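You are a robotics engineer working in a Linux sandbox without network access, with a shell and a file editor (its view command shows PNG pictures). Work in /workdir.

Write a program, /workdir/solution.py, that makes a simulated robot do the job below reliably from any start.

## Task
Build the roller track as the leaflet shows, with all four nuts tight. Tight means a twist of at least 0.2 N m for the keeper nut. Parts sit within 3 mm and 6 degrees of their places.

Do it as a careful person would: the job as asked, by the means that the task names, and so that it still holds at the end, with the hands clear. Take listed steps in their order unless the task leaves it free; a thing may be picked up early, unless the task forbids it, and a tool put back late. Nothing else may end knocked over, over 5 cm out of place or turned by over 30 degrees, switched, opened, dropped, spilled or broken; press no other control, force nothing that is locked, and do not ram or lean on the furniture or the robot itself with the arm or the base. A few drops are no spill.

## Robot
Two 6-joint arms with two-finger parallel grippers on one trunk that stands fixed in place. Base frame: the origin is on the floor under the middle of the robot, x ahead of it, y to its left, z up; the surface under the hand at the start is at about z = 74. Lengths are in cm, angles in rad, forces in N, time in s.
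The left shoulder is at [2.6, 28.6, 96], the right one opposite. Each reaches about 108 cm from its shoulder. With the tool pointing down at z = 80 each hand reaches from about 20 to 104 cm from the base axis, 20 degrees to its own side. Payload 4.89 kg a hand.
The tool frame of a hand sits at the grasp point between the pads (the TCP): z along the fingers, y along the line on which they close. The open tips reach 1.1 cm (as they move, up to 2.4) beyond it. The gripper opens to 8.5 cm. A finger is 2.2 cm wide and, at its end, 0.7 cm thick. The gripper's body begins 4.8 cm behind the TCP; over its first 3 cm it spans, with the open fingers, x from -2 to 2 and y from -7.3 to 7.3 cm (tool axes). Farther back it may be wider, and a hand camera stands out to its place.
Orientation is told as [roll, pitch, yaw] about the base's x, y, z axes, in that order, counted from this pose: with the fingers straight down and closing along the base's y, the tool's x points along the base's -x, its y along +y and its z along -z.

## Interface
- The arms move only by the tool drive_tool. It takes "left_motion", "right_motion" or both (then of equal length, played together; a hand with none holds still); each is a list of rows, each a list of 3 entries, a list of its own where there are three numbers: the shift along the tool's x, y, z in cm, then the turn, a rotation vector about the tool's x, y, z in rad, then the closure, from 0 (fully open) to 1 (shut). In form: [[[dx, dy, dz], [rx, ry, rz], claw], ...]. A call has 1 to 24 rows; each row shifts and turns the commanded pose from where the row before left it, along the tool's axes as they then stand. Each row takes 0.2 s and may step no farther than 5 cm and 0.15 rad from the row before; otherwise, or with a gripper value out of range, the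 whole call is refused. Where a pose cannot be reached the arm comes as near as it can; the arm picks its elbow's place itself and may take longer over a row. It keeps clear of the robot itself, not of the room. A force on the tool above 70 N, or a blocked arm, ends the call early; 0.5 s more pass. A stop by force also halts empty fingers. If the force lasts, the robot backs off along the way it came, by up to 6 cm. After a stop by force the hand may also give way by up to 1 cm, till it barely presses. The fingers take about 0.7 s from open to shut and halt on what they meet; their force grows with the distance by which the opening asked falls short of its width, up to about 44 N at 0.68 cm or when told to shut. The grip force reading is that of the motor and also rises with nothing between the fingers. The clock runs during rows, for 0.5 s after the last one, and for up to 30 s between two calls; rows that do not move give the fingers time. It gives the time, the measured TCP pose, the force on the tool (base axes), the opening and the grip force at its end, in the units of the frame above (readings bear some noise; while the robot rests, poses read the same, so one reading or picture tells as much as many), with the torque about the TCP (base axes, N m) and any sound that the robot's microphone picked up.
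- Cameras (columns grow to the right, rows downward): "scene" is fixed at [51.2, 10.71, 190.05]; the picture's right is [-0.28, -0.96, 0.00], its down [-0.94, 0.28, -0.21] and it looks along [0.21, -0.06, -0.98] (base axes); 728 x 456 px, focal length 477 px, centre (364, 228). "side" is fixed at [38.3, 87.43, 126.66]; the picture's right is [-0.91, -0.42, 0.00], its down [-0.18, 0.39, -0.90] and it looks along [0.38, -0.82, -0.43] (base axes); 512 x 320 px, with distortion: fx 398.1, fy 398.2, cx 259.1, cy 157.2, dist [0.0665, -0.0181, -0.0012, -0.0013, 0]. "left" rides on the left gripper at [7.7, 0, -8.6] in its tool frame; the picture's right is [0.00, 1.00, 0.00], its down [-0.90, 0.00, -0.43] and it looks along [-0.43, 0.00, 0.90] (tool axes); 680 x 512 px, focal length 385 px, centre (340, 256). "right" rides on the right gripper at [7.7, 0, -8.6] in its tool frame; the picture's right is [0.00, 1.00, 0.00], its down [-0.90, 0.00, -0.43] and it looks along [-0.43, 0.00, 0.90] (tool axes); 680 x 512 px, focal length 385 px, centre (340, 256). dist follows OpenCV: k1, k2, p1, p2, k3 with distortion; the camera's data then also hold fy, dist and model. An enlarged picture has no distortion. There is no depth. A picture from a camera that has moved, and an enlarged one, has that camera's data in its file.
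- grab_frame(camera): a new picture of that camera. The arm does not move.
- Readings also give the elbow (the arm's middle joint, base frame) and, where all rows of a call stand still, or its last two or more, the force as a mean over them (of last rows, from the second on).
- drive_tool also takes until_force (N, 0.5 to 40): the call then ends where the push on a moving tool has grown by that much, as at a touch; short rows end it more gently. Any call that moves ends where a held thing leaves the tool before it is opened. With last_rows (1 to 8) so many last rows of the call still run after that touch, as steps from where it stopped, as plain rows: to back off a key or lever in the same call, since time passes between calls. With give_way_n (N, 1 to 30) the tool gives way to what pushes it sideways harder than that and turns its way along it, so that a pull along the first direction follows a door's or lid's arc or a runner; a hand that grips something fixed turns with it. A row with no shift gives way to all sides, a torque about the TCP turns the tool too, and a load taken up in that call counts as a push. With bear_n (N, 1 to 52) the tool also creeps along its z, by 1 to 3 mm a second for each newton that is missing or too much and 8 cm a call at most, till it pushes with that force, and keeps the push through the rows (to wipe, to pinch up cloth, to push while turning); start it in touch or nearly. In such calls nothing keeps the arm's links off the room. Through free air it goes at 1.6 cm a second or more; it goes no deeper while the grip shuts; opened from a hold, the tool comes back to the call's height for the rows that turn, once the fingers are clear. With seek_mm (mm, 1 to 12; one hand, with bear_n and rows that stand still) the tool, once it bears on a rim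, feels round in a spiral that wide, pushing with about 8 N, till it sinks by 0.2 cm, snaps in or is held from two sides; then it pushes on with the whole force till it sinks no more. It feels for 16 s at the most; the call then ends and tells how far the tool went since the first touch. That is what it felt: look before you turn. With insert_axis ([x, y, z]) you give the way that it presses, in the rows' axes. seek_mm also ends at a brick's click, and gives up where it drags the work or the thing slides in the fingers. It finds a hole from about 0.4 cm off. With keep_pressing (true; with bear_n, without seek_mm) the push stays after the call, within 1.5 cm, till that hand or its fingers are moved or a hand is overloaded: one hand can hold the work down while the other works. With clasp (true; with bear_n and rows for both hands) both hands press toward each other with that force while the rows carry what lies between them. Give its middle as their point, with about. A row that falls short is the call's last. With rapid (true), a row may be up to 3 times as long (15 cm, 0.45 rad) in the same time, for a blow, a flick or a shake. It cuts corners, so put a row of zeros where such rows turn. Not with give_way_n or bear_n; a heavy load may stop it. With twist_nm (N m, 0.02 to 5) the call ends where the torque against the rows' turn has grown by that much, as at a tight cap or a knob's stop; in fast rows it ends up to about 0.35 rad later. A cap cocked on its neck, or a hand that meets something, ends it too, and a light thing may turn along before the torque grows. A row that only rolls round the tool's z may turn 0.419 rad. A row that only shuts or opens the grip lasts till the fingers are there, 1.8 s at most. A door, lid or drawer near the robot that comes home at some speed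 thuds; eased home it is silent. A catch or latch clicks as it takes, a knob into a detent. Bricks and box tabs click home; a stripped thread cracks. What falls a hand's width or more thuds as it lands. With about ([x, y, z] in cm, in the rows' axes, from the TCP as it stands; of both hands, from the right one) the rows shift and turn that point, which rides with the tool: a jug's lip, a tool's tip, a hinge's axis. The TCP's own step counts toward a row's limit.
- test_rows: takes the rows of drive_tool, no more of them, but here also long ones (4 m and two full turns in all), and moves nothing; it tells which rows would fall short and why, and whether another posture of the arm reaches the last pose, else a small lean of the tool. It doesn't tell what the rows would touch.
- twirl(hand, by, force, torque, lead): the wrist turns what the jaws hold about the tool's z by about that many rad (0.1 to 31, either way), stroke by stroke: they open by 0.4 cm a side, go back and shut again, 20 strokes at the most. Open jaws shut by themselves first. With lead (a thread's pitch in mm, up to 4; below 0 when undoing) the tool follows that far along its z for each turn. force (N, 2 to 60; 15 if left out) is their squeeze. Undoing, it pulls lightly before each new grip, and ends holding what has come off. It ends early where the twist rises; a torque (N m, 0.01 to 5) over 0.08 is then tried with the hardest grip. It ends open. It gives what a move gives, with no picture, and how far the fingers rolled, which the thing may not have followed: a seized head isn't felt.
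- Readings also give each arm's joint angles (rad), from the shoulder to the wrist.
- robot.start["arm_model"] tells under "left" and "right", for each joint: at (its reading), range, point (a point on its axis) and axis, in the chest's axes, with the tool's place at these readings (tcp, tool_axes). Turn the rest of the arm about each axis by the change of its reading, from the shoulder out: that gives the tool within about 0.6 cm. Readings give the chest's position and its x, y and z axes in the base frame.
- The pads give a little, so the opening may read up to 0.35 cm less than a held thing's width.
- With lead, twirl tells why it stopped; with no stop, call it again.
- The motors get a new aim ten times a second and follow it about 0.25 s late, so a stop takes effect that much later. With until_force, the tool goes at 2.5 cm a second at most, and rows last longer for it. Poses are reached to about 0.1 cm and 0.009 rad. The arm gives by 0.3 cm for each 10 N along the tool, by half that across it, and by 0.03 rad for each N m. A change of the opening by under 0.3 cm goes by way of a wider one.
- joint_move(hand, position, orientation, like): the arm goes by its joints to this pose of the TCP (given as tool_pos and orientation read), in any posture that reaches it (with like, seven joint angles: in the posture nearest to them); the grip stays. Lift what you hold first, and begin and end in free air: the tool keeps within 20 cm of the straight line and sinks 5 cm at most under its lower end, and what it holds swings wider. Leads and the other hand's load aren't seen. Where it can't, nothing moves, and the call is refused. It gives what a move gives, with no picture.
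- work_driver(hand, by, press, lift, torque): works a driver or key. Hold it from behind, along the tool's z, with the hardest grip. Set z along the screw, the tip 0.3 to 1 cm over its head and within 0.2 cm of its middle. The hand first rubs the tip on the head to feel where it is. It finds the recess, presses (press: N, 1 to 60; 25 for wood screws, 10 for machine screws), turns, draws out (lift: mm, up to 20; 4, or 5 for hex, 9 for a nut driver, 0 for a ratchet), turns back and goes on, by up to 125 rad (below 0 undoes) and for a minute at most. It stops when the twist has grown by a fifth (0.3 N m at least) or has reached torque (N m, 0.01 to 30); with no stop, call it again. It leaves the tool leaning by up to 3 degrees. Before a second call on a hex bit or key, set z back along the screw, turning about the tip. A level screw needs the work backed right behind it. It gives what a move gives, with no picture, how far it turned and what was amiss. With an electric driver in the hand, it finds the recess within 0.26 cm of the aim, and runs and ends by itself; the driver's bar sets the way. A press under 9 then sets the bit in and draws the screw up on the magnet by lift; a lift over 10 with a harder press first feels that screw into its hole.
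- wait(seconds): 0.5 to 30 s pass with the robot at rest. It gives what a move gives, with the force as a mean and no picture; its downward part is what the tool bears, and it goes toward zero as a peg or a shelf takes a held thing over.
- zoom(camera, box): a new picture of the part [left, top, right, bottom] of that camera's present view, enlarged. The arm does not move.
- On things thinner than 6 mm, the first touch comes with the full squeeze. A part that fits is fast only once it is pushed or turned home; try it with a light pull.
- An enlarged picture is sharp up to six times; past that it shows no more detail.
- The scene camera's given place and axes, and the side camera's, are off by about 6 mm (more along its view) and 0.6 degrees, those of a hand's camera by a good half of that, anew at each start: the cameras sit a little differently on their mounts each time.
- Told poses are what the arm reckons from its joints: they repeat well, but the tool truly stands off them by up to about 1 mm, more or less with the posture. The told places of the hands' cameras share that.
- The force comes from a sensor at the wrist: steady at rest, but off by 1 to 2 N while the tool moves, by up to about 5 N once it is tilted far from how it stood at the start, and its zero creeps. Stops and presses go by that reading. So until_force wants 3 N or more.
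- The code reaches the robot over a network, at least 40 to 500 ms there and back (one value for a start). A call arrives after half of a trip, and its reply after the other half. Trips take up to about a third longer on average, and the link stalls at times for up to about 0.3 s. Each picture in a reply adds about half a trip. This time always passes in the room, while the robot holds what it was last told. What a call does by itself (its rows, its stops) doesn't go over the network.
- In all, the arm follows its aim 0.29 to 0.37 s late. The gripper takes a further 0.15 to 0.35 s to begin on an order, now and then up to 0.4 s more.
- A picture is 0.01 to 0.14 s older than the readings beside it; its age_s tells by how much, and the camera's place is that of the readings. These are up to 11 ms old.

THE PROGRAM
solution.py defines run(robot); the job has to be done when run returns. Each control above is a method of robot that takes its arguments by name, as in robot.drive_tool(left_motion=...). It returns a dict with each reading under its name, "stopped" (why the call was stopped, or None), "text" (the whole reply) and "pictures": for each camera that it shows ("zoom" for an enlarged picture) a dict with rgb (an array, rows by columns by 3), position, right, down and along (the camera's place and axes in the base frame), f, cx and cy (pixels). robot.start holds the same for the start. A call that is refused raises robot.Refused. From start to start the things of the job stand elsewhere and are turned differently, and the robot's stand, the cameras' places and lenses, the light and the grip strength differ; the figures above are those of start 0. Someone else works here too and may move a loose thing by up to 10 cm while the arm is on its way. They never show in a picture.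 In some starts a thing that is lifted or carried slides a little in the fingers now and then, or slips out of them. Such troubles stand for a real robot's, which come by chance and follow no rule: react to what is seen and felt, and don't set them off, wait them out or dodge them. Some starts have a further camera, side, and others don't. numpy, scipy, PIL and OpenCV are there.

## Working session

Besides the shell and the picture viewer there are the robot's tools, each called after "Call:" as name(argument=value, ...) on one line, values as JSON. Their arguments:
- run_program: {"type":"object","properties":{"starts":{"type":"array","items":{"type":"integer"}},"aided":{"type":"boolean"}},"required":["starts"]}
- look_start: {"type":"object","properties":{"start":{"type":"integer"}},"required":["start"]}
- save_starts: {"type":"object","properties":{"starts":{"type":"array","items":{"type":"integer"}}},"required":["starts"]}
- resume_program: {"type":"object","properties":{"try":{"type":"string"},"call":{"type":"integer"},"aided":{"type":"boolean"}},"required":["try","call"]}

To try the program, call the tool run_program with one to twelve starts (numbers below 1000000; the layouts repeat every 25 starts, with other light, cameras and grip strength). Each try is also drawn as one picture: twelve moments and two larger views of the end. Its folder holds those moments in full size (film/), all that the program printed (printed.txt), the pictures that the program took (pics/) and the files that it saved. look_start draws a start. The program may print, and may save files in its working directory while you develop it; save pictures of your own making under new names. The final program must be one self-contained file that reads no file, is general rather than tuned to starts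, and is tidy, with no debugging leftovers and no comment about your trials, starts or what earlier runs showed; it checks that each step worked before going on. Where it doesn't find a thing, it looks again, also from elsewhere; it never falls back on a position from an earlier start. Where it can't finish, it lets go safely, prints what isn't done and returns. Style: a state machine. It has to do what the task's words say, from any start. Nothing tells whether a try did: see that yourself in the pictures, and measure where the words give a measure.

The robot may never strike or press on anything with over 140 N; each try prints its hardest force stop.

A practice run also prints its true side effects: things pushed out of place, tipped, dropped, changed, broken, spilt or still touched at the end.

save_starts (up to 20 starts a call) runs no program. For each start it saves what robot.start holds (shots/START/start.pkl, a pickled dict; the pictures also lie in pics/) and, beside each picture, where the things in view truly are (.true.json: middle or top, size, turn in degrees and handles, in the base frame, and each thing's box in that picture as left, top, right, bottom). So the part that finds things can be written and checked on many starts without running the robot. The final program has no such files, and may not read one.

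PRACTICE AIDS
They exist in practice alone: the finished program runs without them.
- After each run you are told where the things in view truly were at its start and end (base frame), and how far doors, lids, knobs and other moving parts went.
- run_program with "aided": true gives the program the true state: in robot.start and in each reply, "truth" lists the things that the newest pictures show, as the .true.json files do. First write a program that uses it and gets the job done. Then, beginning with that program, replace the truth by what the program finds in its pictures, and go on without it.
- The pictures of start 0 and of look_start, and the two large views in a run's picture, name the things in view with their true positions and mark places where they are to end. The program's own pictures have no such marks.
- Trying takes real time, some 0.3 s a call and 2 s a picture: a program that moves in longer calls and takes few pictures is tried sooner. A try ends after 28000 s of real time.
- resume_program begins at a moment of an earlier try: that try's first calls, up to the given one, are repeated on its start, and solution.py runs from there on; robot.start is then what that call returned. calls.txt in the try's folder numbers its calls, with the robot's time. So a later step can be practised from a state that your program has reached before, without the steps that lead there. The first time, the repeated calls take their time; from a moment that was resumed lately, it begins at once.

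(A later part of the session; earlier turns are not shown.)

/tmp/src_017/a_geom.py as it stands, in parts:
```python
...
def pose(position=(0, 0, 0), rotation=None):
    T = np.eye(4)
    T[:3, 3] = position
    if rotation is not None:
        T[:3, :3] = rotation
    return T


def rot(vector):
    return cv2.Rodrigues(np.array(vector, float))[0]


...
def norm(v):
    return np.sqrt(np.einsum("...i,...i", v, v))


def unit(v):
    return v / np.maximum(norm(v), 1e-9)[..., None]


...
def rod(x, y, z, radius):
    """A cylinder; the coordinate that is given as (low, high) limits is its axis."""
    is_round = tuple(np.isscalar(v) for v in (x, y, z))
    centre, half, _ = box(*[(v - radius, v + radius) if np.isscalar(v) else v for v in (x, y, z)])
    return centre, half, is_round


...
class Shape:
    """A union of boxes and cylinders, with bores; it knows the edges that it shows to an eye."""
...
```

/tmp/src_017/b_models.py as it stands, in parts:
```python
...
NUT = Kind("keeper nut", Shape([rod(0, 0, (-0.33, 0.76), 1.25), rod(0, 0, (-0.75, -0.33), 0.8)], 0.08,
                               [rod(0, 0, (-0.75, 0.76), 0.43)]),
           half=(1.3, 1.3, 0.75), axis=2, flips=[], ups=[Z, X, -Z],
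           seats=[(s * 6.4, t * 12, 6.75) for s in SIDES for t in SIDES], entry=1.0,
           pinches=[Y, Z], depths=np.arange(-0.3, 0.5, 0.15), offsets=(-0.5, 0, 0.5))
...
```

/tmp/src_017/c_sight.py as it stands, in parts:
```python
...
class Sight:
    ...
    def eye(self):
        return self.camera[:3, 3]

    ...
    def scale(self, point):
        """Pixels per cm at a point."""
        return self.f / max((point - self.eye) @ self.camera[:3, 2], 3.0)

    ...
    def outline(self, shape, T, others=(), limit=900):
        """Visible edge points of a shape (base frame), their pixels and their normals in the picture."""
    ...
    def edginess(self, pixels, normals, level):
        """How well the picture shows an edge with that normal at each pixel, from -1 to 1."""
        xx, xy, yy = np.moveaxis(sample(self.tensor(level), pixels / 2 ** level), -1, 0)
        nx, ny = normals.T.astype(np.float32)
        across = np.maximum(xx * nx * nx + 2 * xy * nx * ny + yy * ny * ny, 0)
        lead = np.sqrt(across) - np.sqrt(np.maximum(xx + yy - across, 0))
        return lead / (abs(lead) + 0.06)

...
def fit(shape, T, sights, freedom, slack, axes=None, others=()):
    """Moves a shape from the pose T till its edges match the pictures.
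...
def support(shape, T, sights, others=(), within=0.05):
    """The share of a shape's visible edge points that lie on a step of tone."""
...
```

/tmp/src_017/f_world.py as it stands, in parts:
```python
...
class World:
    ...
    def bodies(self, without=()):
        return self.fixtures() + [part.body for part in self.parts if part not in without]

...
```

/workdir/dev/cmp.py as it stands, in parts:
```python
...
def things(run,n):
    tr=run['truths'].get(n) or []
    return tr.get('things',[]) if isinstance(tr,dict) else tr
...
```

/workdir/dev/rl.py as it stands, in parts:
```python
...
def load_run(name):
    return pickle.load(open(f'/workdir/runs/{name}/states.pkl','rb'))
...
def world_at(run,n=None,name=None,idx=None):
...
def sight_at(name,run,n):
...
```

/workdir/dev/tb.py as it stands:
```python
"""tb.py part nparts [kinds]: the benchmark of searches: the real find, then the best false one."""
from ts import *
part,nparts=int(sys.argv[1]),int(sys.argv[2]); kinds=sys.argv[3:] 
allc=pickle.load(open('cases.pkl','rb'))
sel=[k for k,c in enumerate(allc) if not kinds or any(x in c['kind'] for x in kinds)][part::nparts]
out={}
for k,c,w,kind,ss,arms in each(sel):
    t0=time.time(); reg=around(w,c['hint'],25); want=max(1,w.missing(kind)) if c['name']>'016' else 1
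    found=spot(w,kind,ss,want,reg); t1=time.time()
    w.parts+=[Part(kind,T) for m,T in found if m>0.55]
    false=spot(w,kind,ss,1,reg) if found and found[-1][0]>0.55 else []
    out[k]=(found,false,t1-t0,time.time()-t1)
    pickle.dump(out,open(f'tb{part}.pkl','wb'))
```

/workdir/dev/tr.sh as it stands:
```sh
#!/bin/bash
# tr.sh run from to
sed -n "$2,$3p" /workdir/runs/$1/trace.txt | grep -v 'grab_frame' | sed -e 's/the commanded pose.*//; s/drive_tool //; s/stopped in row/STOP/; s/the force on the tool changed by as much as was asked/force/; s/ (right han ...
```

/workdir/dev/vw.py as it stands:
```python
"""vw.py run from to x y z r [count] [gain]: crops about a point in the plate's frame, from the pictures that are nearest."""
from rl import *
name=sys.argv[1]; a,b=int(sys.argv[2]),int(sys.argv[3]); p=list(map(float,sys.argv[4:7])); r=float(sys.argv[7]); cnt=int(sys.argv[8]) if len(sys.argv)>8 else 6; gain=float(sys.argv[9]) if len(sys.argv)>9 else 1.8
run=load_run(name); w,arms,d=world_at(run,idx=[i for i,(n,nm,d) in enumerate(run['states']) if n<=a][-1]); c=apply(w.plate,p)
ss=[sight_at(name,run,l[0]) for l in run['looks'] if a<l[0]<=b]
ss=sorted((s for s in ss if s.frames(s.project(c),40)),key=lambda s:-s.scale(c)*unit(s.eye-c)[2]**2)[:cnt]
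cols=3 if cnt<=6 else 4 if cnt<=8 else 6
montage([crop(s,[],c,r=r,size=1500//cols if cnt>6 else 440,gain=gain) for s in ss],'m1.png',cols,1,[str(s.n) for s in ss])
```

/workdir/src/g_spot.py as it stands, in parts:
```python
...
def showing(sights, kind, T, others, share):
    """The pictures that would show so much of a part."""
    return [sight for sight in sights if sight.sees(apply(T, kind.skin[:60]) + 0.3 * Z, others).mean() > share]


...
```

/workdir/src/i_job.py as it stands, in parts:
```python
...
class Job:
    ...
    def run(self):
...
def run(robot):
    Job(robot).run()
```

```bash
cd /workdir/dev; export OPENBLAS_NUM_THREADS=1; python tr2.py 0.0 1.0 2>&1 | cut -c1-250; rm tb0.pkl tb1.pkl; timeout 500 python mk.py; (nohup python tb.py 0 2 > o1.txt 2>&1 &) ; (nohup python tb.py 1 2 > o2.txt 2>&1 &); cd ..; dev/tr.sh 017_start169 1700 1765 230
```

```text
track roller 34 real [45, 48, 62, 62, 62, 65, 66, 68, 70, 70, 71, 71, 71, 72] med 74 false [21, 21, 24, 24, 28, 29, 30, 32] time 28 34
keeper nut 23 real [44, 59, 73, 73, 74, 76, 78, 78, 78, 79, 80, 82, 83, 84] med 82 false [45, 45, 47, 50, 51, 51, 52, 95] time 24 27
guide roller 10 real [12, 71, 75, 80, 81, 87, 89, 90, 93, 95] med 87 false [12, 16, 16, 22, 23, 23, 27, 29] time 12 17
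length stop 5 real [94, 96, 98, 98, 99] med 98 false [0, 0, 3] time 1 6
60 015101 R 0.45 e7.1 [-3.3 26.3  5.7]; 
249 Counter({'bearing block': 100, 'keeper nut': 73, 'track roller': 41, 'guide roller': 20, 'length stop': 15})
[933] choose
[933] approach keeper nut [67.1, -7.0, 74.7] -> 3 left cost 5.0 w 2.6 room 3 tilt 7/8 hold [-0.07, -0.26, 2.07]
  #934 l r7 c0.47 t=2660.1 pos [67.33, -7.09, 86.07] F [-1.1, -0.3, -0.3] op 4.52  
    recognise keeper nut True [67.09, -6.97, 74.75] moved [0.042, 0.0] merit 0.94
[935] grip
  #936 l r6 c0.47 UF t=2665.2 pos [67.3, -7.16, 76.81] F [-0.8, -0.4, 0.1] op 4.52  
    home_in [0.026, 0.054, 0.011] -> [0.026, 0.054, 0.011] [0.0027, 0.0007, -0.0037]
  #937 l r1 c1.0 t=2667.4 pos [67.3, -7.16, 76.82] F [-0.7, -0.4, 0.1] op 2.57  
[937] carry
  #938 l r24 c1.0 t=2673.1 pos [90.45, 6.96, 86.43] F [-0.5, 0.5, -1.2] op 2.57  
  #939 l r5 c1.0 t=2674.9 pos [91.2, 2.17, 85.06] F [-0.1, 0.2, -1.1] op 2.57  
[939] line_up
    held keeper nut 0.8 shift [-0.027, 0.002, -0.016] turn [0.003, 0.001, 0.003]
  #941 l r1 c1.0 UF t=2676.9 pos [91.22, 2.2, 84.11] F [-0.3, 0.1, -1.2] op 2.57  
    held keeper nut 0.8 shift [0.007, -0.001, -0.008] turn [0.003, -0.001, 0.004]
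    home_in [0.005, -0.023, -0.014] -> [0.005, -0.023, -0.014] [-0.0067, 0.0052, 0.0048]
[942] insert
  #943 l r6 c1.0 UF t=2679.1 pos [91.23, 2.14, 83.57] F [0.2, 0.4, 0.0] op 2.57 STOP 4: force; 
  #944 l r1 c1.0 t=2680.1 pos [91.23, 2.14, 83.57] F [0.0, 0.5, -0.1] op 2.57  
    inserted, left 0.82
[944] tighten
  #945 twirl l r0 c {'hand': 'left', 'by': 25, 'torque': 0.35, 'lead': 1.25} t=2748.5 pos [91.32, 2.03, 83.42] F [-0.1, 0.2, -0.4] op 3.83  {'fingers rolled': 20.944, 'strokes': 7}
  #946 twirl l r0 c {'hand': 'left', 'by': 25, 'torque': 0.35, 'lead': 1.25} t=2811.3 pos [91.3, 2.13, 83.47] F [-0.1, 0.4, -0.9] op 3.76  {'fingers rolled': 15.708, 'strokes': 6}
  #947 twirl l r0 c {'hand': 'left', 'by': 25, 'torque': 0.35, 'lead': 1.25} t=2840.5 pos [91.08, 2.2, 84.01] F [-0.2, 0.2, -0.5] op 0.0 the grip shut on nothing {'fingers rolled': 2.286, 'strokes': 2}
* 2840 keeper nut: it didn't get tight
  #948 l r1 c0.62 t=2842.2 pos [91.13, 2.19, 84.06] F [0.1, 0.3, -0.4] op 3.2  
  #949 l r3 c0.62 t=2843.6 pos [90.63, 2.31, 86.53] F [-0.5, -0.1, -1.1] op 3.2  
  #950 l r2 c0.62 t=2844.9 pos [90.63, 2.3, 86.55] F [0.3, -0.2, -0.4] op 3.2  
[950] search
  #951 l r24 c0.0 t=2850.8 pos [90.8, 3.38, 95.11] F [0.6, 0.0, -0.8] op 8.48  
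  #952 l r4 c0.0 t=2852.4 pos [90.77, 3.46, 96.22] F [0.4, -0.2, -0.8] op 8.48  
  #954 l r19 c0.0 t=2857.5 pos [85.69, 1.77, 95.47] F [0.1, 0.3, -0.4] op 8.48  
  #956 l r12 c0.0 t=2861.2 pos [89.74, 7.48, 95.44] F [0.3, -0.1, -0.9] op 8.48  
    seat keeper nut 3 0.8 [0.0, -0.0, 0.02]
    recognise guide roller True [69.93, -0.85, 75.97] moved [0.021, 0.0] merit 0.92
    recognise guide roller True [72.99, 16.98, 75.99] moved [0.026, 0.0] merit 0.91
[957] choose
[957] inspect
[957] choose
[957] approach keeper nut [91.4, 2.0, 80.8] -> 3 left cost 5.8 w 2.6 room 3 tilt 8/8 hold [-0.19, 0.19, 2.07]
  #958 l r24 c0.47 t=2867.7 pos [90.92, 3.25, 87.74] F [0.1, 0.5, -0.5] op 4.49  
  #959 l r7 c0.47 t=2870.0 pos [91.23, 2.16, 85.85] F [-0.1, 0.0, -0.4] op 4.49  
    seat keeper nut 3 0.91 [0.01, -0.02, 0.01]
    recognise keeper nut True [91.42, 1.97, 80.76] moved [0.018, 0.001] merit 0.91
[960] grip
  #961 l r5 c0.47 UF t=2872.9 pos [91.19, 2.18, 82.87] F [-0.1, -0.1, 0.0] op 4.49  
    home_in [0.037, -0.017, -0.041] -> [0.037, -0.017, -0.041] [-0.0015, 0.002, 0.0014]
  #962 l r1 c1.0 t=2875.1 pos [91.2, 2.19, 82.88] F [0.1, 0.0, -0.4] op 2.51  
[962] tighten
  #963 twirl l r0 c {'hand': 'left', 'by': 25, 'torque': 0.35, 'lead': 1.25} t=2887.2 pos [91.21, 2.19, 82.86] F [0.2, 0.4, -0.5] op 3.83 the twist at the wrist rose to the torque asked for {'fingers rolled': 0.157, 'strokes': 2}
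[963] confirm
  #964 l r3 c0.55 t=2888.7 pos [91.14, 2.17, 85.37] F [0.3, 0.1, -1.1] op 3.83  
  #965 l r4 c0.55 t=2890.4 pos [91.18, 2.19, 86.22] F [-0.2, 0.2, -0.5] op 3.83  
    seat keeper nut 3 0.93 [0.01, -0.01, 0.01]
* 2890 keeper nut in place
[966] choose
[966] search
  #967 l r23 c0.55 t=2898.3 pos [34.79, 66.21, 109.9] F [0.3, -0.1, -0.6] op 3.83  
```

```bash
cd /workdir; grep -n "^\* " runs/017_start164/trace.txt | cut -c1-90 | sed -n '12,60p'; grep -n "didn't get tight" runs/017_start150/trace.txt
```

```text
396:* 430 bearing block in place
447:* 488 track roller in place
461:* 504 track roller: it slipped out of the fingers
520:* 553 track roller in place
555:* 585 track roller in place
581:* 625 keeper bar: it slipped out of the fingers
619:* 659 keeper bar: it slipped out of the fingers
657:* 698 keeper bar: it slipped out of the fingers
698:* 742 keeper bar: it slipped out of the fingers
760:* 793 keeper bar in place
778:* 808 keeper bar: it slipped out of the fingers
897:* 971 keeper bar: it slipped out of the fingers
918:* 1000 keeper bar: no longer in its place
958:* 1037 keeper bar: it slipped out of the fingers
1020:* 1092 keeper bar in place
1043:* 1114 keeper nut set down on the table
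1131:* 1239 keeper bar: it slipped out of the fingers
1216:* 1340 keeper bar set down on the table
1222:* 1343 keeper bar: it has been moved
1267:* 1383 keeper bar in place
1275:* 1388 keeper bar: no longer in its place
1308:* 1424 keeper bar set down on the table
1342:* 1448 keeper bar in place
1378:* 1638 keeper nut: it didn't get tight
1418:* 1720 keeper nut in place
1455:* 1917 keeper nut in place
1479:* 1940 keeper nut set down on the table
1513:* 2125 keeper nut in place
1536:* 2147 keeper nut set down on the table
1572:* 2332 keeper nut in place
1590:* 2352 guide roller: it slipped out of the fingers
1618:* 2382 guide roller: it slipped out of the fingers
1664:* 2423 guide roller in place
1697:* 2455 guide roller in place
1722:* 2477 length stop: it slipped out of the fingers
1777:* 2538 length stop in place
964:* 1224 keeper nut: it didn't get tight
```

```bash
cd /workdir; dev/tr.sh 017_start164 1362 1400 200; echo; dev/tr.sh 017_start150 950 975 200
```

```text
  #736 l r15 c1.0 t=1474.4 pos [91.19, 2.19, 85.87] F [-0.5, 1.3, 0.4] op 2.56  
[736] line_up
    held keeper nut 0.88 shift [-0.034, -0.0, 0.068] turn [-0.004, -0.001, 0.005]
  #738 l r2 c1.0 UF t=1476.2 pos [91.17, 2.19, 84.15] F [-0.2, 0.9, 0.8] op 2.56  
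    held keeper nut 0.88 shift [-0.015, 0.001, 0.021] turn [-0.002, -0.004, 0.003]
    home_in [-0.006, -0.031, -0.057] -> [-0.006, -0.031, -0.057] [0.0001, 0.0049, 0.0075]
[739] insert
  #740 l r6 c1.0 UF t=1478.2 pos [91.14, 2.15, 83.47] F [0.1, 0.2, 0.9] op 2.56 STOP 5: force; 
  #741 l r1 c1.0 t=1479.1 pos [91.14, 2.15, 83.47] F [-0.3, 0.0, 0.9] op 2.56  
    inserted, left 0.73
[741] tighten
  #742 twirl l r0 c {'hand': 'left', 'by': 25, 'torque': 0.35, 'lead': 1.25} t=1544.5 pos [91.4, 2.03, 83.47] F [-0.4, 0.3, 0.6] op 3.84  {'fingers rolled': 15.01, 'strokes': 8}
  #743 twirl l r0 c {'hand': 'left', 'by': 25, 'torque': 0.35, 'lead': 1.25} t=1609.2 pos [91.35, 2.02, 83.56] F [-0.3, 0.5, 1.0] op 3.71  {'fingers rolled': 14.643, 'strokes': 6}
  #744 twirl l r0 c {'hand': 'left', 'by': 25, 'torque': 0.35, 'lead': 1.25} t=1638.3 pos [91.26, 2.43, 83.96] F [-0.5, 0.8, 1.0] op 0.0 the grip shut on nothing {'fingers rolled': 2.286, 'strokes': 2
* 1638 keeper nut: it didn't get tight
  #745 l r1 c0.62 t=1639.8 pos [91.27, 2.44, 83.96] F [-0.3, 0.6, 0.8] op 3.2  
  #746 l r3 c0.62 t=1641.1 pos [90.81, 2.81, 86.44] F [-0.2, -0.1, 0.4] op 3.2  
  #747 l r2 c0.62 t=1642.2 pos [90.81, 2.8, 86.45] F [-0.1, 0.4, 0.2] op 3.2  
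[747] search
  #748 l r23 c0.0 t=1647.6 pos [90.37, 3.76, 95.68] F [-0.6, 0.3, 0.8] op 8.51  
  #750 l r19 c0.0 t=1652.3 pos [86.17, 2.05, 95.03] F [-0.3, 0.8, 1.1] op 8.51  
  #752 l r12 c0.0 t=1655.7 pos [90.06, 6.95, 95.0] F [-0.3, -0.2, 0.9] op 8.51  
    seat keeper nut 1 0.11 [-0.01, 0.06, -0.0]
    seat keeper nut 2 0.19 [0.02, -0.01, 0.01]
    seat keeper nut 3 0.85 [0.01, -0.06, 0.05]
[753] choose
[753] inspect
  #754 l r21 c0.0 t=1661.1 pos [35.23, 66.44, 110.13] F [0.7, 0.5, 0.9] op 8.51  
  #755 r r15 c0.0 t=1664.8 pos [87.28, -19.41, 91.93] F [-0.2, 1.0, 0.6] op 8.51  
  #757 r r15 c0.0 t=1668.8 pos [43.54, -48.61, 110.12] F [0.1, 0.5, -0.3] op 8.51  
  #758 l r22 c0.0 t=1673.8 pos [84.27, -0.85, 92.71] F [0.0, 0.8, 0.8] op 8.51  
    seat keeper bar 0 0.93 [0.02, -0.03, 0.02]

    held keeper nut 0.59 shift [0.106, -0.046, 0.034] turn [0.0, -0.001, -0.0]
    truth-fit [-0.04, 0.08, -0.36] truth-expected [0.07, 0.03, -0.33] tilt 164
  #487 r r1 c1.0 UF t=1184.6 pos [78.73, 12.17, 84.27] F [0.5, -0.8, 0.3] op 2.47  
    held keeper nut 0.61 shift [-0.01, -0.004, 0.017] turn [-0.0, -0.003, 0.0]
    truth-fit [-0.02, 0.09, -0.27] truth-expected [-0.03, 0.08, -0.25] tilt 165
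  #489 r r1 c1.0 UF t=1186.6 pos [78.71, 12.15, 84.33] F [0.2, -0.7, -0.1] op 2.47  
    home_in [-0.023, -0.022, 0.133] -> [-0.003, -0.002, 0.073] [-0.0044, -0.0018, -0.0005]
[489] insert
  #490 r r6 c1.0 UF t=1188.6 pos [78.68, 12.16, 83.78] F [0.2, -1.0, 1.1] op 2.47 STOP 5: force; 
  #491 r r1 c1.0 t=1189.8 pos [78.68, 12.16, 83.78] F [-0.1, -1.3, 0.7] op 2.47  
    inserted, left 0.73
[491] tighten
  #492 twirl r r0 c {'hand': 'right', 'by': 25, 'torque': 0.35, 'lead': 1.25} t=1223.7 pos [78.62, 12.05, 83.59] F [0.4, -0.8, 1.5] op 1.68 the grip shut on nothing {'fingers rolled': 6.109, 'strokes'
* 1224 keeper nut: it didn't get tight
  #493 r r3 c0.8 t=1225.9 pos [78.63, 12.05, 86.02] F [0.6, -0.9, 0.6] op 1.63  
  #494 r r2 c0.8 t=1227.4 pos [78.64, 12.05, 86.12] F [0.9, -1.0, 1.1] op 1.63  
[494] search
  #495 r r4 c0.0 t=1229.9 pos [77.92, 9.66, 95.79] F [0.5, -0.2, 0.7] op 8.52  
  #497 r r12 c0.0 t=1234.0 pos [72.91, 11.99, 95.06] F [1.2, -0.4, 1.1] op 8.52  
  #499 r r12 c0.0 t=1238.1 pos [79.01, 10.52, 95.86] F [0.2, -0.4, -0.1] op 8.52  
    seat keeper nut 1 0.51 [-0.04, 0.03, -0.04]
    seat keeper nut 2 0.08 [-0.01, 0.01, -0.01]
```

```bash
cd /workdir; dev/tr.sh 017_start150 925 950 200; echo ...; dev/tr.sh 017_start150 975 1050 170 | grep -v "^  #"
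```

```text
[471] inspect
  #472 l r24 c0.0 t=1151.9 pos [37.5, 64.79, 109.38] F [-0.5, 2.1, -0.2] op 8.47  
  #473 l r2 c0.0 t=1153.3 pos [35.13, 66.37, 109.94] F [-0.7, 1.4, 0.0] op 8.47  
  #474 r r13 c0.0 t=1157.0 pos [83.87, -9.33, 93.0] F [0.5, -0.9, 0.7] op 8.52  
  #476 r r6 c0.0 t=1159.8 pos [81.41, 8.06, 92.67] F [0.4, -0.5, 1.2] op 8.52  
    seat keeper bar 1 0.86 [0.03, -0.0, -0.03]
    seat keeper bar 0 0.96 [-0.01, -0.01, 0.0]
[477] choose
[477] approach keeper nut [79.2, -16.1, 75.6] -> 1 right cost 3.9 w 2.6 room 1 tilt 0/0 hold [0.0, 0.0, 2.09]
  #478 r r10 c0.61 t=1166.1 pos [79.22, -16.14, 84.77] F [0.4, -0.7, 0.9] op 3.29  
    recognise keeper nut True [79.25, -16.03, 75.58] moved [0.106, 0.0] merit 0.61
[479] grip
  #480 r r6 c0.61 UF t=1172.5 pos [79.33, -16.02, 77.9] F [-0.6, -0.4, 4.6] op 3.29  
  #481 r r1 c0.61 UF t=1173.8 pos [79.33, -16.03, 77.89] F [1.1, -1.3, 8.3] op 3.29  
  #482 r r1 c0.61 UF t=1175.0 pos [79.32, -16.04, 77.89] F [0.6, -1.8, 10.2] op 3.31  
  #483 r r1 c0.61 UF t=1176.2 pos [79.29, -16.07, 77.87] F [0.6, -1.6, 11.8] op 3.31  
    home_in [-0.079, -0.007, -0.232] -> [-0.039, 0.043, -0.202] [0.0042, 0.0014, 0.0024]
  #484 r r1 c1.0 t=1177.9 pos [79.19, -16.13, 77.93] F [-3.4, -4.0, 15.2] op 2.69  
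[484] carry
  #485 r r18 c1.0 t=1182.6 pos [78.51, 11.96, 84.96] F [1.1, -0.7, 0.3] op 2.47  
[485] line_up
    held keeper nut 0.59 shift [0.106, -0.046, 0.034] turn [0.0, -0.001, -0.0]
...
    seat keeper nut 2 0.08 [-0.01, 0.01, -0.01]
    seat keeper nut 3 0.12 [-0.1, 0.02, -0.02]
    recognise guide roller True [70.65, 26.14, 75.96] moved [0.034, 0.0] merit 0.93
    recognise guide roller True [62.53, 13.65, 75.97] moved [0.074, 0.0] merit 0.91
    recognise keeper nut True [66.28, 12.47, 75.25] moved [0.047, 0.012] merit 0.91
    seat keeper nut 0 0.15 [0.02, 0.02, -0.01]
    seat keeper nut 1 0.51 [0.03, -0.05, -0.01]
    seat keeper nut 2 0.16 [-0.03, 0.02, -0.0]
    seat keeper nut 3 0.1 [-0.0, 0.0, 0.0]
    recognise guide roller True [70.65, 26.15, 75.95] moved [0.011, 0.0] merit 0.96
    recognise guide roller True [62.53, 13.65, 75.97] moved [0.0, 0.0] merit 0.91
    recognise keeper nut True [76.37, -35.47, 74.72] moved [0.055, 0.0] merit 0.96
    recognise keeper nut True [64.22, -44.8, 74.72] moved [0.042, 0.0] merit 0.92
    recognise length stop True [64.11, -23.97, 77.71] moved [0.006, 0.017] merit 0.96
    recognise keeper nut True [66.28, 12.47, 75.25] moved [0.001, 0.0] merit 0.91
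[526] choose
[526] inspect
    seat keeper bar 1 0.9 [0.04, 0.01, -0.03]
    seat keeper bar 0 0.96 [-0.01, -0.01, 0.01]
[532] choose
[532] approach keeper nut [78.4, 12.0, 80.5] -> 3 left cost 5.3 w 2.6 room 2 tilt 23/5 hold [-0.18, 0.1, 2.38]
    recognise keeper nut True [78.55, 12.04, 80.24] moved [0.269, 0.2] merit 0.72
[535] choose
[535] approach keeper nut [78.6, 12.0, 80.2] -> 3 left cost 4.5 w 2.6 room 2 tilt 14/3 hold [-0.07, 0.07, 2.39]
    recognise keeper nut True [78.63, 11.99, 80.36] moved [0.15, 0.28] merit 0.79
[537] choose
[537] approach keeper nut [78.6, 12.0, 80.4] -> 3 left cost 2.9 w 2.6 room 3 tilt 1/0 hold [-0.0, 0.0, 2.09]
    recognise keeper nut True [78.64, 11.96, 80.28] moved [0.088, 0.041] merit 0.71
[539] grip
    home_in [-0.027, -0.036, -0.047] -> [-0.027, -0.036, -0.047] [-0.005, -0.003, 0.0021]
[541] carry
[542] line_up
    held keeper nut 0.79 shift [-0.058, 0.0, 0.065] turn [0.003, 0.013, 0.0]
```

```bash
cd /workdir; dev/tr.sh 017_start150 1050 1200 170 | grep -v "^  #\|recognise guide\|seat keeper\|home_in\|held" | head -70; cd dev;  OPENBLAS_NUM_THREADS=1 timeout 200 python vw.py 017_start150 477 480 -5.8 -16.1 1.6 3 3 2.0; cp m1.png m2.png;  OPENBLAS_NUM_THREADS=1 timeout 200 python vw.py 017_start150 494 540 -6.4 12 6.5 3 6 2.0
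```

```text
    truth-fit [0.13, 0.07, -0.52] truth-expected [0.07, 0.07, -0.45] tilt 178
    truth-fit [0.12, -0.01, -0.54] truth-expected [0.1, -0.01, -0.52] tilt 179
[545] insert
    inserted, left 1.38
[547] line_up
    truth-fit [0.07, 0.06, -0.52] truth-expected [0.07, 0.06, -0.52] tilt 179
[548] insert
    inserted, left 1.31
[550] line_up
    truth-fit [0.1, 0.05, -0.6] truth-expected [0.1, 0.05, -0.6] tilt 179
[551] insert
    inserted, left 1.37
[553] put_aside
* 1411 keeper nut: to be taken afresh
[553] carry
    DROP keeper nut [-3.0, 17.0, 12.0]
* 1415 keeper nut: it slipped out of the fingers
[558] search
    recognise keeper nut True [66.33, 12.49, 75.27] moved [0.054, 0.005] merit 0.8
[564] choose
[564] inspect
[568] choose
[568] approach keeper nut [95.5, 14.3, 74.7] -> 3 left cost 3.8 w 2.6 room 3 tilt 5/5 hold [-0.17, -0.0, 1.93]
    recognise keeper nut True [95.51, 14.35, 74.71] moved [0.074, 0.0] merit 0.94
[570] grip
[573] carry
[574] line_up
    truth-fit [0.01, 0.09, -0.09] truth-expected [-0.01, 0.1, -0.04] tilt 1
    truth-fit [0.06, 0.03, -0.09] truth-expected [0.05, 0.03, -0.07] tilt 1
[578] insert
    inserted, left 0.70
[580] tighten
[583] confirm
* 1644 keeper nut in place
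[586] choose
[586] approach keeper nut [76.4, -35.5, 74.7] -> 1 right cost 2.6 w 2.6 room 3 tilt 0/0 hold [0.0, 0.0, 1.94]
    recognise keeper nut True [76.39, -35.5, 74.71] moved [0.035, 0.0] merit 0.89
[589] grip
[591] carry
[592] line_up
[598] insert
    inserted, left 0.78
[600] tighten
[603] confirm
* 1847 keeper nut in place
[606] choose
[606] approach keeper nut [64.2, -44.8, 74.7] -> 2 right cost 3.1 w 2.6 room 3 tilt 3/2 hold [-0.02, 0.09, 2.09]
    recognise keeper nut True [64.14, -44.87, 74.71] moved [0.108, 0.0] merit 0.94
[608] grip
[611] carry
[612] line_up
[615] insert
```

View /workdir/dev/m1.png

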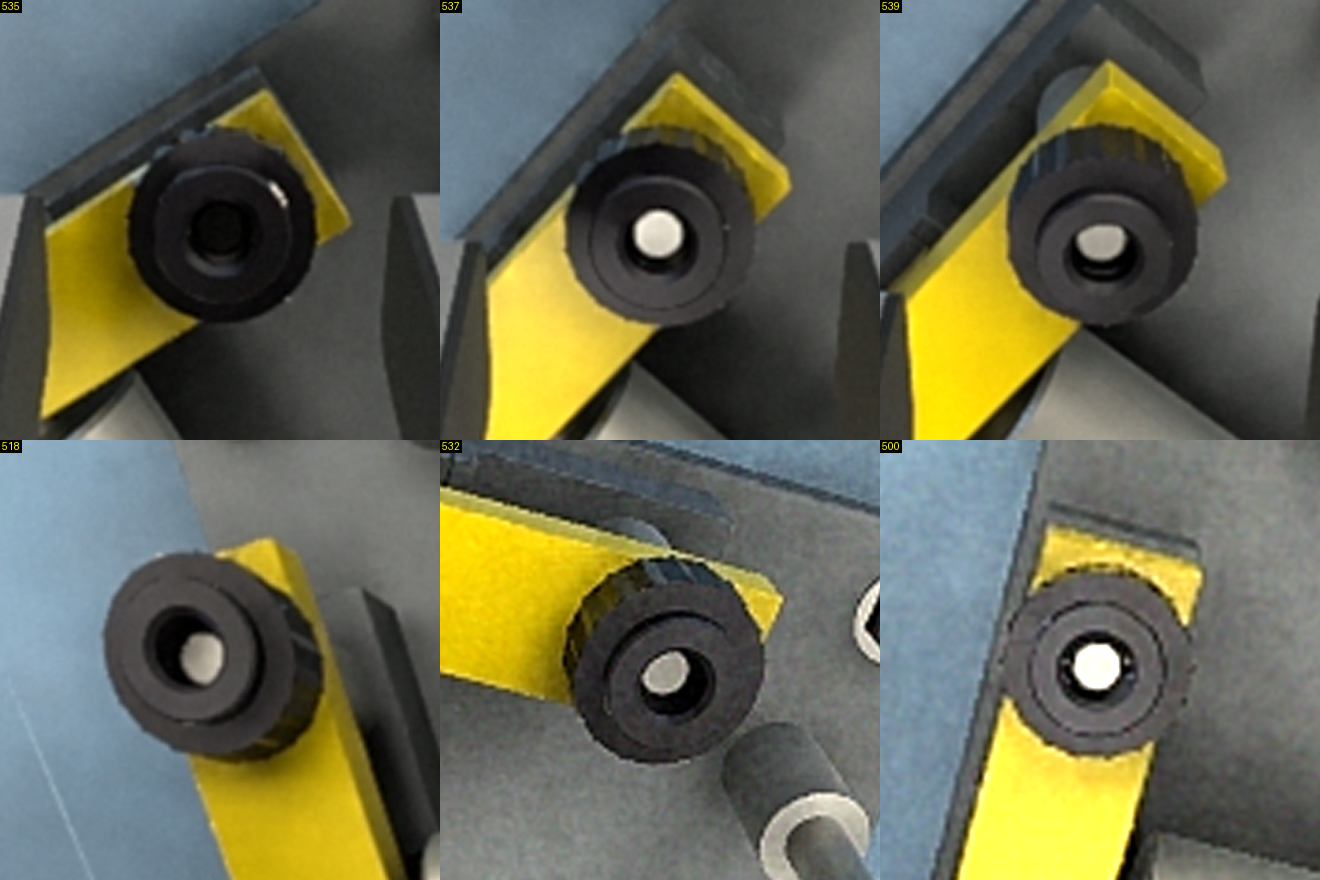

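```bash
cd /workdir; cat src/c_sight.py; sed -n '/^class Shape/,$p' src/a_geom.py; cat dev/ts.py; sed -n 1,30p dev/cmp.py
```

```text
# ----------------------------------------------------------------------------------------------
# Pictures, and fitting the edges of a shape to them.
# ----------------------------------------------------------------------------------------------

def sample(image, pixels):
    """Bilinear values of an image at an array of (column, row) places."""
    flat = pixels.reshape(-1, 2).astype(np.float32)
    padded = np.vstack([flat, np.zeros((512 - len(flat) % 512, 2), np.float32)]).reshape(-1, 512, 2)
    values = cv2.remap(image, padded, None, cv2.INTER_LINEAR, borderMode=cv2.BORDER_REPLICATE)
    return values.reshape(-1, *image.shape[2:])[:len(flat)].reshape(*pixels.shape[:-1], *image.shape[2:])


class Sight:
    """One picture, with the pose of its camera and the bodies that may stand in the way."""

    def __init__(self, picture, camera, blockers=(), arm=None):
        self.rgb = np.ascontiguousarray(picture["rgb"], np.uint8)
        self.size = np.array(self.rgb.shape[1::-1])
        self.f = picture["f"]
        self.centre = np.array([picture["cx"], picture["cy"]]) - 0.5
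        self.camera = camera
        self.blockers = list(blockers)
        self.arm = arm
        self.tool = arm.tool if arm else None
        self.colours = None

    @property
    def eye(self):
        return self.camera[:3, 3]

    def bare(self):
        """The same picture, with nothing taken to stand in the way."""
        twin = copy.copy(self)
        twin.blockers = []
        return twin

    def project(self, points):
        local = (points - self.eye) @ self.camera[:3, :3]
        return self.centre + self.f * local[..., :2] / np.maximum(local[..., 2:], 0.5)

    def scale(self, point):
        """Pixels per cm at a point."""
        return self.f / max((point - self.eye) @ self.camera[:3, 2], 3.0)

    def onto(self, pixels, height):
        """Where the rays through the pixels meet a level plane."""
        rays = np.concatenate([(pixels - self.centre) / self.f, np.ones(pixels.shape[:-1] + (1,))], -1)
        rays = rays @ self.camera[:3, :3].T
        return self.eye + rays * (height - self.eye[2]) / np.minimum(rays[..., 2:], -1e-3)

    def frames(self, pixels, margin=3):
        inside = (pixels > margin) & (pixels < self.size - 1 - margin)
        return inside[..., 0] & inside[..., 1]

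    def sees(self, points, others=()):
        """Which points are in the picture with neither a blocker nor one of the others before them."""
        seen = self.frames(self.project(points))
        rays = unit(points - self.eye)
        for shape, T in [*self.blockers, *others]:
            towards = T[:3, 3] - self.eye
            near = seen & (towards @ towards - (rays @ towards) ** 2 < (shape.reach + 0.1) ** 2)
            if near.any():
                seen[near] = ~shape.hides(-towards @ T[:3, :3], (points[near] - T[:3, 3]) @ T[:3, :3], -0.04)
        return seen

    def cover(self, bodies, grow=0):
        """A mask of the pixels that show one of the bodies, or lie that close to one."""
        mask = np.zeros(self.rgb.shape[:2], np.uint8)
        for shape, T in bodies:
            for hull in shape.hulls:
                points = apply(T, hull)
                if ((points - self.eye) @ self.camera[:3, 2]).min() > 0.5:
                    cv2.fillConvexPoly(mask, cv2.convexHull(np.round(self.project(points)).astype(np.int32)), 1)
        return cv2.dilate(mask, np.ones((2 * grow + 1,) * 2))

    def outline(self, shape, T, others=(), limit=900):
        """Visible edge points of a shape (base frame), their pixels and their normals in the picture."""
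        eye = apply(inv(T), self.eye)
        points, tangents = shape.edges(eye)
        keep = np.flatnonzero(self.frames(self.project(apply(T, points))))
        keep = keep[::1 + len(keep) // (2 * limit)]
        keep = keep[~shape.hides(eye, points[keep])]
        points, tangents = apply(T, points[keep]), tangents[keep] @ T[:3, :3].T
        keep = self.sees(points, others) & (norm(np.cross(tangents, unit(points - self.eye))) > 0.2)
        points, tangents = points[keep], tangents[keep]
        pixels = self.project(points)
        along = unit(self.project(points + 0.01 * tangents) - pixels)
        return points, pixels, along[:, ::-1] * (-1, 1)

    @functools.lru_cache(7)
    def tone(self, level):
        """The picture's logarithm, halved in size so many times."""
        if level:
            return cv2.pyrDown(self.tone(level - 1))
        return cv2.GaussianBlur(cv2.LUT(self.rgb, np.log(np.arange(30, 286, dtype=np.float32))), (0, 0), 0.6)

    @functools.lru_cache(3)
    def tensor(self, level):
        """The products xx, xy and yy of the tone's slopes, summed over the colours."""
        gx, gy = (cv2.Sobel(self.tone(level), -1, *d, scale=1 / 8) for d in ((1, 0), (0, 1)))
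        return cv2.merge([cv2.transform(a * b, np.ones((1, 3))) for a, b in ((gx, gx), (gx, gy), (gy, gy))])

    def steps(self, pixels, normals, reach):
        """The three clearest steps of tone along each normal: their offsets and weights.

        A step counts only as far as it lasts, so seams and scratches are passed over."""
        level = max(0, math.ceil(math.log2(reach / 7)))
        n = math.ceil(2 * reach / 2 ** level) + 1
        s = np.arange(-n - 5, n + 6) * 0.5
        line = pixels[:, None] / 2 ** level + s[:, None] * normals[:, None]
        aside = 1.3 * normals[:, None, ::-1] * (-1, 1)
        profile = sum(sample(self.tone(level), line + k * aside) for k in (-1, 0, 1)) / 3
        narrow = profile[:, 6:-4] - profile[:, 4:-6]
        slope = norm(narrow)
        lasting = ((profile[:, 10:] - profile[:, :-10]) * unit(narrow)).sum(2)
        before, here, after = slope[:, :-2], slope[:, 1:-1], slope[:, 2:]
        height = np.minimum(3 * here, lasting[:, 1:-1]) * (here >= before) * (here > after)
        offset = s[6:-6] + 0.25 * np.clip((before - after) / np.minimum(before - 2 * here + after, -1e-9), -2, 2)
        best = np.argsort(-height, 1)[:, :3]
        weight = np.clip((np.take_along_axis(height, best, 1) - 0.05) / 0.25, 0, 1)
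        return np.take_along_axis(offset, best, 1) * 2 ** level, weight

    def is_sharp(self, pixels, normals):
        """Where the tone levels off on at least one side of a step, as it doesn't in the rim of a shadow."""
        before, step, after = np.diff([sample(self.tone(0), pixels + s * normals) for s in (-6, -2, 2, 6)], axis=0)
        return np.minimum((before * step).sum(-1), (after * step).sum(-1)) < 0.5 * (step * step).sum(-1)

    def edginess(self, pixels, normals, level):
        """How well the picture shows an edge with that normal at each pixel, from -1 to 1."""
        xx, xy, yy = np.moveaxis(sample(self.tensor(level), pixels / 2 ** level), -1, 0)
        nx, ny = normals.T.astype(np.float32)
        across = np.maximum(xx * nx * nx + 2 * xy * nx * ny + yy * ny * ny, 0)
        lead = np.sqrt(across) - np.sqrt(np.maximum(xx + yy - across, 0))
        return lead / (abs(lead) + 0.06)

    def leverage(self, points, normals, frame):
        """Pixels that each edge point moves along its normal per small shift and turn in a frame."""
        local = (points - self.eye) @ self.camera[:3, :3]
        depth = local[:, 2:]
        slope = np.hstack([normals, -(normals * local[:, :2]).sum(1, keepdims=True) / depth]) * self.f / depth
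        slope = slope @ self.camera[:3, :3].T @ frame[:3, :3]
        return np.hstack([slope, np.cross(apply(inv(frame), points), slope)])


def twist(step):
    return pose(step[:3], rot(step[3:]))


def settle(leverage, offsets, weights, reach, stiffness, strayed):
    """The step that best brings edge points onto steps of tone, held back by a prior."""
    step = np.zeros(leverage.shape[1])
    rows = np.arange(len(offsets))
    for width in (0.7, 0.5, 0.35, 0.25, 0.2, 0.2):
        miss = (offsets - (leverage @ step)[:, None]) / np.maximum(width * reach, 0.6)[:, None]
        trust = weights / (1 + miss ** 2) ** 2
        choice = trust.argmax(1)
        weighted = leverage.T * (trust[rows, choice] / np.maximum(0.3 * reach, 1) ** 2)
        step = np.linalg.solve(weighted @ leverage + np.diag(stiffness),
                               weighted @ offsets[rows, choice] - stiffness * strayed)
    return step


def fit(shape, T, sights, freedom, slack, axes=None, others=()):
    """Moves a shape from the pose T till its edges match the pictures.

    freedom: how far it may plausibly shift along and turn about the given axes; slack: cm it may be off."""
    frame = pose(T[:3, 3], axes)
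    start = inv(frame) @ T
    strayed = np.zeros(6)
    for share in (1, 0.5, 0.25, 0.12):
        terms = []
        for sight in sights:
            points, pixels, normals = sight.outline(shape, T, others)
            if len(points) > 8:
                reach = max(2.0, share * slack * sight.scale(points.mean(0)))
                terms.append((sight.leverage(points, normals, frame), *sight.steps(pixels, normals, reach),
                              np.full(len(points), reach)))
        if not terms:
            break
        strayed += settle(*map(np.concatenate, zip(*terms)), 1 / np.array(freedom) ** 2, strayed)
        T = frame @ twist(strayed) @ start
    return T


def support(shape, T, sights, others=(), within=0.05):
    """The share of a shape's visible edge points that lie on a step of tone."""
    met = [np.zeros(3)]
    for sight in sights:
        points, pixels, normals = sight.outline(shape, T, others)
        if len(points) > 8:
            reach = max(1.2, within * sight.scale(points.mean(0)))
            offsets, weights = sight.steps(pixels, normals, reach + 1)
            weights *= sight.is_sharp(pixels[:, None] + offsets[..., None] * normals[:, None], normals[:, None])
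            met.append((np.minimum(2 * weights, 1) * (abs(offsets) < reach)).max(1))
    return float(np.concatenate(met).mean())


def lock_on(shape, T, sights, shifts, others=()):
    """Of the given shifts of a shape, the one under which its edges show best, with its score."""
    scores, count = np.zeros(len(shifts)), 1
    for sight in sights:
        points, _, normals = sight.outline(shape, T, others, limit=150)
        if len(points) > 8:
            spacing = np.sort(norm(shifts - shifts[0]))[1] * sight.scale(points.mean(0))
            level = int(np.clip(round(math.log2(spacing / 1.5)), 0, 4))
            scores += sight.edginess(sight.project(points + shifts[:, None]), normals, level).sum(1)
            count += len(points)
    return scores.max() / count, shifted(T, shifts[scores.argmax()])


def grid(reach, spacing, u=X, v=Y):
    """Shifts on a square grid in the plane of u and v."""
    s = np.arange(-round(reach / spacing), round(reach / spacing) + 1) * spacing
    return (s[:, None, None] * u + s[None, :, None] * v).reshape(-1, 3)
class Shape:
    """A union of boxes and cylinders, with bores; it knows the edges that it shows to an eye."""

    def __init__(self, solids, step=0.2, bores=(), lines=None):
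        self.centre, self.half, self.round = (np.array(v) for v in zip(*solids))
        self.is_round = self.round.any(1)
        self.radius = (self.half * self.round).max(1)
        self.step = step
        self.low, self.high = (self.centre - self.half).min(0), (self.centre + self.half).max(0)
        self.reach = norm(np.maximum(-self.low, self.high))
        self.hulls = []
        edges = []
        for centre, half, is_round in solids:
            rims = self._rims(centre, half, is_round)
            self.hulls.append(np.vstack([rim[0] for rim in rims]) if any(is_round) else
                              centre + half * np.array(list(itertools.product((-1, 1), repeat=3))))
            edges += [self._creases(*rim) for rim in rims]
        if lines is not None:
            edges = [segment(a, b, step) for a, b in lines]
        for bore in bores:
            edges += [rim[:2] for rim in self._rims(*bore)]
        self.points, self.tangents = (np.vstack(v) for v in zip(*edges))
        self.corners = np.vstack(self.hulls)

    def _rims(self, centre, half, is_round):
        if any(is_round):
            return [circle(centre, half, is_round.index(False), side, self.step) for side in (-1, 1)]
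        rims = []
        for axis, s, t in itertools.product(range(3), (-1, 1), (-1, 1)):
            e, u, v = np.eye(3)[axis], s * np.eye(3)[(axis + 1) % 3], t * np.eye(3)[(axis + 2) % 3]
            points, tangents = segment(centre + half * (u + v - e), centre + half * (u + v + e), self.step)
            rims.append((points, tangents, np.tile(u, (len(points), 1)), np.tile(v, (len(points), 1))))
        return rims

    def _creases(self, points, tangents, u, v):
        """Keeps the parts of an edge that are neither buried nor flush with a neighbouring solid."""
        filled = sum((self.distance(points + 0.02 * (s * u + t * v)) < 0).astype(int)
                     for s in (-1, 1) for t in (-1, 1))
        return points[filled % 2 == 1], tangents[filled % 2 == 1]

    def distance(self, points, which=slice(None)):
        """Signed distance of points from the surface."""
        d = points[:, None] - self.centre[which]
        rounded = self.round[which]
        radial = np.sqrt(((d * rounded) ** 2).sum(2)) - self.radius[which]
        q = np.where(rounded, -1e3, abs(d) - self.half[which])
        radial = np.where(self.is_round[which], radial, -1e3)
        outside = np.sqrt((np.maximum(q, 0) ** 2).sum(2) + np.maximum(radial, 0) ** 2)
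        return (outside + np.minimum(np.maximum(q.max(2), radial), 0)).min(1)

    def hides(self, eye, points, shrink=0.015):
        """Which of the points lie behind (or in) the shape, seen from the eye."""
        ray = (points - eye).T.copy()[:, None]
        ray = np.where(abs(ray) < 1e-9, 1e-9, ray)
        start, half, rounded = (v.T.copy()[..., None] for v in (eye - self.centre, self.half - shrink, self.round))
        middle, spread = -start / ray, half / abs(ray)
        enter, leave = (middle - spread).max(0), (middle + spread).min(0)
        k = self.is_round
        if k.any():
            flat, offset = ray * rounded.compress(k, 1), (start * rounded).compress(k, 1)
            qa, qb = (flat ** 2).sum(0), (flat * offset).sum(0)
            disc = qb ** 2 - qa * ((offset ** 2).sum(0) - (self.radius[k, None] - shrink) ** 2)
            root = np.sqrt(np.maximum(disc, 0))
            enter[k] = np.maximum(enter[k], (-qb - root) / qa)
            leave[k] = np.where(disc > 0, np.minimum(leave[k], (-qb + root) / qa), -1)
        return ((enter < leave) & (enter < 1) & (leave > 0)).any(0)

    def edges(self, eye):
        """Points and tangents of the creases and of the cylinders' outlines, hidden ones included."""
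        parts = [(self.points, self.tangents)]
        for k in np.flatnonzero(self.is_round):
            axis = 1.0 - self.round[k]
            towards = (eye - self.centre[k]) * self.round[k]
            ratio = self.radius[k] / max(norm(towards), 1e-6)
            if ratio < 0.9:
                towards = unit(towards)
                across = np.cross(axis, towards) * math.sqrt(1 - ratio ** 2)
                for side in (-1, 1):
                    middle = self.centre[k] + self.radius[k] * (ratio * towards + side * across)
                    half = self.half[k] * axis
                    parts.append(segment(middle - half, middle + half, max(self.step, norm(half) / 12)))
        return (np.vstack(v) for v in zip(*parts))
from rl import *
def each(sel=None):
    runs={}
    for k,c in enumerate(pickle.load(open('cases.pkl','rb'))):
        if sel and k not in sel: continue
        if c['name'] not in runs: runs={c['name']:load_run(c['name'])}
        run=runs[c['name']]; w,arms,d=world_at(run,idx=c['idx']); w.parts=[]
        for nm,T,seat,f in c['parts']:
            p=Part(KIND[nm],T); p.seat=seat; w.parts.append(p)
        yield k,c,w,KIND[c['kind']],[sight_at(c['name'],run,n) for n in c['ns']],arms
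if __name__=='__main__':
    sel=[int(a) for a in sys.argv[2:]]; ims=[];lab=[]; lim=float(sys.argv[1])
    for k,c,w,kind,ss,arms in each(sel):
        t0=time.time(); found=spot(w,kind,ss,1,around(w,c['hint'],25)); t=c['truth'][0] if c['truth'] else None
        T=found[0].pose if found else None; m=credibility(w,kind,T,clearest(ss,kind,T,w.bodies(),3),w.bodies()) if found else 0
        err=norm(T[:3,3]+0.08*Z-t['centre']) if found and t else -1
        tilt=math.degrees(math.acos(np.clip(T[2,2 if kind.axis is None else kind.axis],-1,1))) if found else -1
        if m<lim or err>0.25 or sel:
            print(k,c['name'][:3]+c['name'][9:],kind.name.split()[1][:4],f'm{m:.2f} err{err:.1f} tilt{tilt:.0f}',t and (t['tilt'],np.round(np.array(t['foot_top_z'])-74,1).tolist()),f'{time.time()-t0:.0f}s',flush=True)
            cen=np.array(t['centre']) if t else T[:3,3] if found else None
            if cen is not None:
                for s in clearest(ss,kind,pose(cen),w.bodies(),2): ims.append(crop(s,[(kind.shape,T,(255,0,0))] if found else [],cen,r=1.6+kind.half.max(),size=200,others=w.bodies(),gain=1.2)); lab.append(f'{k} {m:.2f}')
    if ims: montage(ims[:48],'m1.png',8,1,lab)
"""cmp.py run kindIndex from to: estimates of loose parts against the truth at each state."""
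from rl import *
def things(run,n):
    tr=run['truths'].get(n) or []
    return tr.get('things',[]) if isinstance(tr,dict) else tr
if __name__=='__main__':
    name=sys.argv[1]; kind=KINDS[int(sys.argv[2])]; a,b=int(sys.argv[3]),int(sys.argv[4])
    run=load_run(name); last=None
    for i,(n,nm,d) in enumerate(run['states']):
        if not a<=n<=b or nm not in ('choose','grip','drag','search'): continue
        P=inv(d['plate'])
        est=[(apply(P,T[:3,3]).round(1).tolist(),(T[2,:3]).round(1).tolist()) for k,T,seat,f in d['parts'] if k==kind.name and seat is None]
        tr={}
        for m in sorted(run['truths']):
            if m<=n and m>n-25:
                for t in things(run,m):
                    if t['name']==kind.name: tr[tuple(np.round(t['centre'],0))]=t
        seats=[(d['plate']@S)[:3,3] for S in kind.seats]
        tr=[(apply(P,t['centre']).round(1).tolist(),t['tilt'],t['yaw']) for t in tr.values() if min(norm(np.array(t['centre'])-s) for s in seats)>0.3]
        line=f'{nm} est {est}'+(f'\n      true {tr}' if tr!=last else ''); last=tr
        print(n,line.replace(', ',','))
```

```bash
cd /workdir/dev; cat > n1.py <<'E'
from rl import *
from cmp import things
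COLLAR=Shape([rod(0,0,(-0.75,-0.33),0.8)],0.08)
FLIP=pose(0.43*Z,rot(np.pi*X))
rows=[]
for f in sorted(glob.glob('/workdir/runs/01[67]_*/states.pkl')):
    name=f.split('/')[-2]; run=load_run(name); S=run['states']; cnt=collections.Counter()
    for l in run['looks']:
        n=l[0]
        idx=[i for i,(k,nm,d) in enumerate(S) if k<n and d['plate'] is not None and d['parts']]
        if not idx: continue
        ts=[t for t in things(run,n) if t['name']=='keeper nut' and (t['tilt']<6 or t['tilt']>174)]
        if not ts: continue
        w,arms,d=world_at(run,idx=idx[-1]); s=None
        for t in ts:
            up=t['tilt']<90; key=tuple(np.round(t['centre']))
            if cnt[key]>=(3 if up else 8): continue
            if s is None: s=sight_at(name,run,n)
            T=pose(t['centre'],np.eye(3) if up else rot(np.pi*X))
            others=[b for b in w.bodies() if not (b[0] is NUT.shape and norm(b[1][:3,3]-T[:3,3])<2)]
            if not showing([s],NUT,T,others,0.9) or unit(s.eye-T[:3,3])[2]<0.75: continue
            cnt[key]+=1
            U=T if up else T@FLIP
            U=fit(NUT.shape,U,[s],(1,1,0.05,1e-3,1e-3,0.2),0.3,None,others)
            V=U@FLIP
            V2=fit(NUT.shape,V,[s],(1,1,0.05,1e-3,1e-3,0.2),0.3,None,others)
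            pts,px,nr=s.outline(COLLAR,V,others+[(NUT.shape,V)])
            e=s.edginess(px,nr,0).mean() if len(pts) else 0
            rows.append((name,n,up,s.scale(T[:3,3]),support(COLLAR,V,[s],others,0.07),e,support(NUT.shape,U,[s],others,0.07),support(NUT.shape,V2,[s],others,0.07),support(COLLAR,V2,[s],others,0.07)))
pickle.dump(rows,open('n1.pkl','wb'))
for up in (True,False):
  for lo,hi in ((0,16),(16,99)):
    R=np.array([r[3:] for r in rows if r[2]==up and lo<r[3]<=hi]); print(up,lo,len(R))
    for j,nm in enumerate(('collar','edgi','upright','inverted','collar2'),1): print('  ',nm,np.percentile(R[:,j],(0,5,25,50,75,95,100)).round(2))
E
OPENBLAS_NUM_THREADS=1 timeout 560 python n1.py
```

```text
True 0 114
   collar [0.   0.   0.   0.02 0.07 0.21 0.29]
   edgi [0. 0. 0. 0. 0. 0. 0.]
   upright [0.73 0.84 0.92 0.94 0.95 0.96 0.97]
   inverted [0.47 0.52 0.55 0.57 0.59 0.63 0.65]
   collar2 [0.   0.   0.   0.02 0.07 0.24 0.3 ]
True 16 167
   collar [0.   0.   0.01 0.04 0.2  0.32 0.44]
   edgi [0. 0. 0. 0. 0. 0. 0.]
   upright [0.69 0.85 0.89 0.92 0.94 0.96 0.98]
   inverted [0.44 0.5  0.53 0.55 0.57 0.65 0.68]
   collar2 [0.   0.   0.01 0.04 0.2  0.31 0.42]
False 0 30
   collar [0.29 0.36 0.49 0.6  0.63 0.7  0.73]
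   edgi [0. 0. 0. 0. 0. 0. 0.]
   upright [0.54 0.62 0.75 0.82 0.85 0.9  0.92]
   inverted [0.54 0.61 0.74 0.79 0.81 0.85 0.86]
   collar2 [0.28 0.34 0.5  0.58 0.62 0.69 0.73]
False 16 78
   collar [0.25 0.43 0.6  0.69 0.75 0.78 0.84]
   edgi [0. 0. 0. 0. 0. 0. 0.]
   upright [0.71 0.73 0.76 0.79 0.81 0.84 0.9 ]
   inverted [0.65 0.7  0.74 0.78 0.8  0.83 0.88]
   collar2 [0.26 0.43 0.6  0.69 0.74 0.78 0.83]
```

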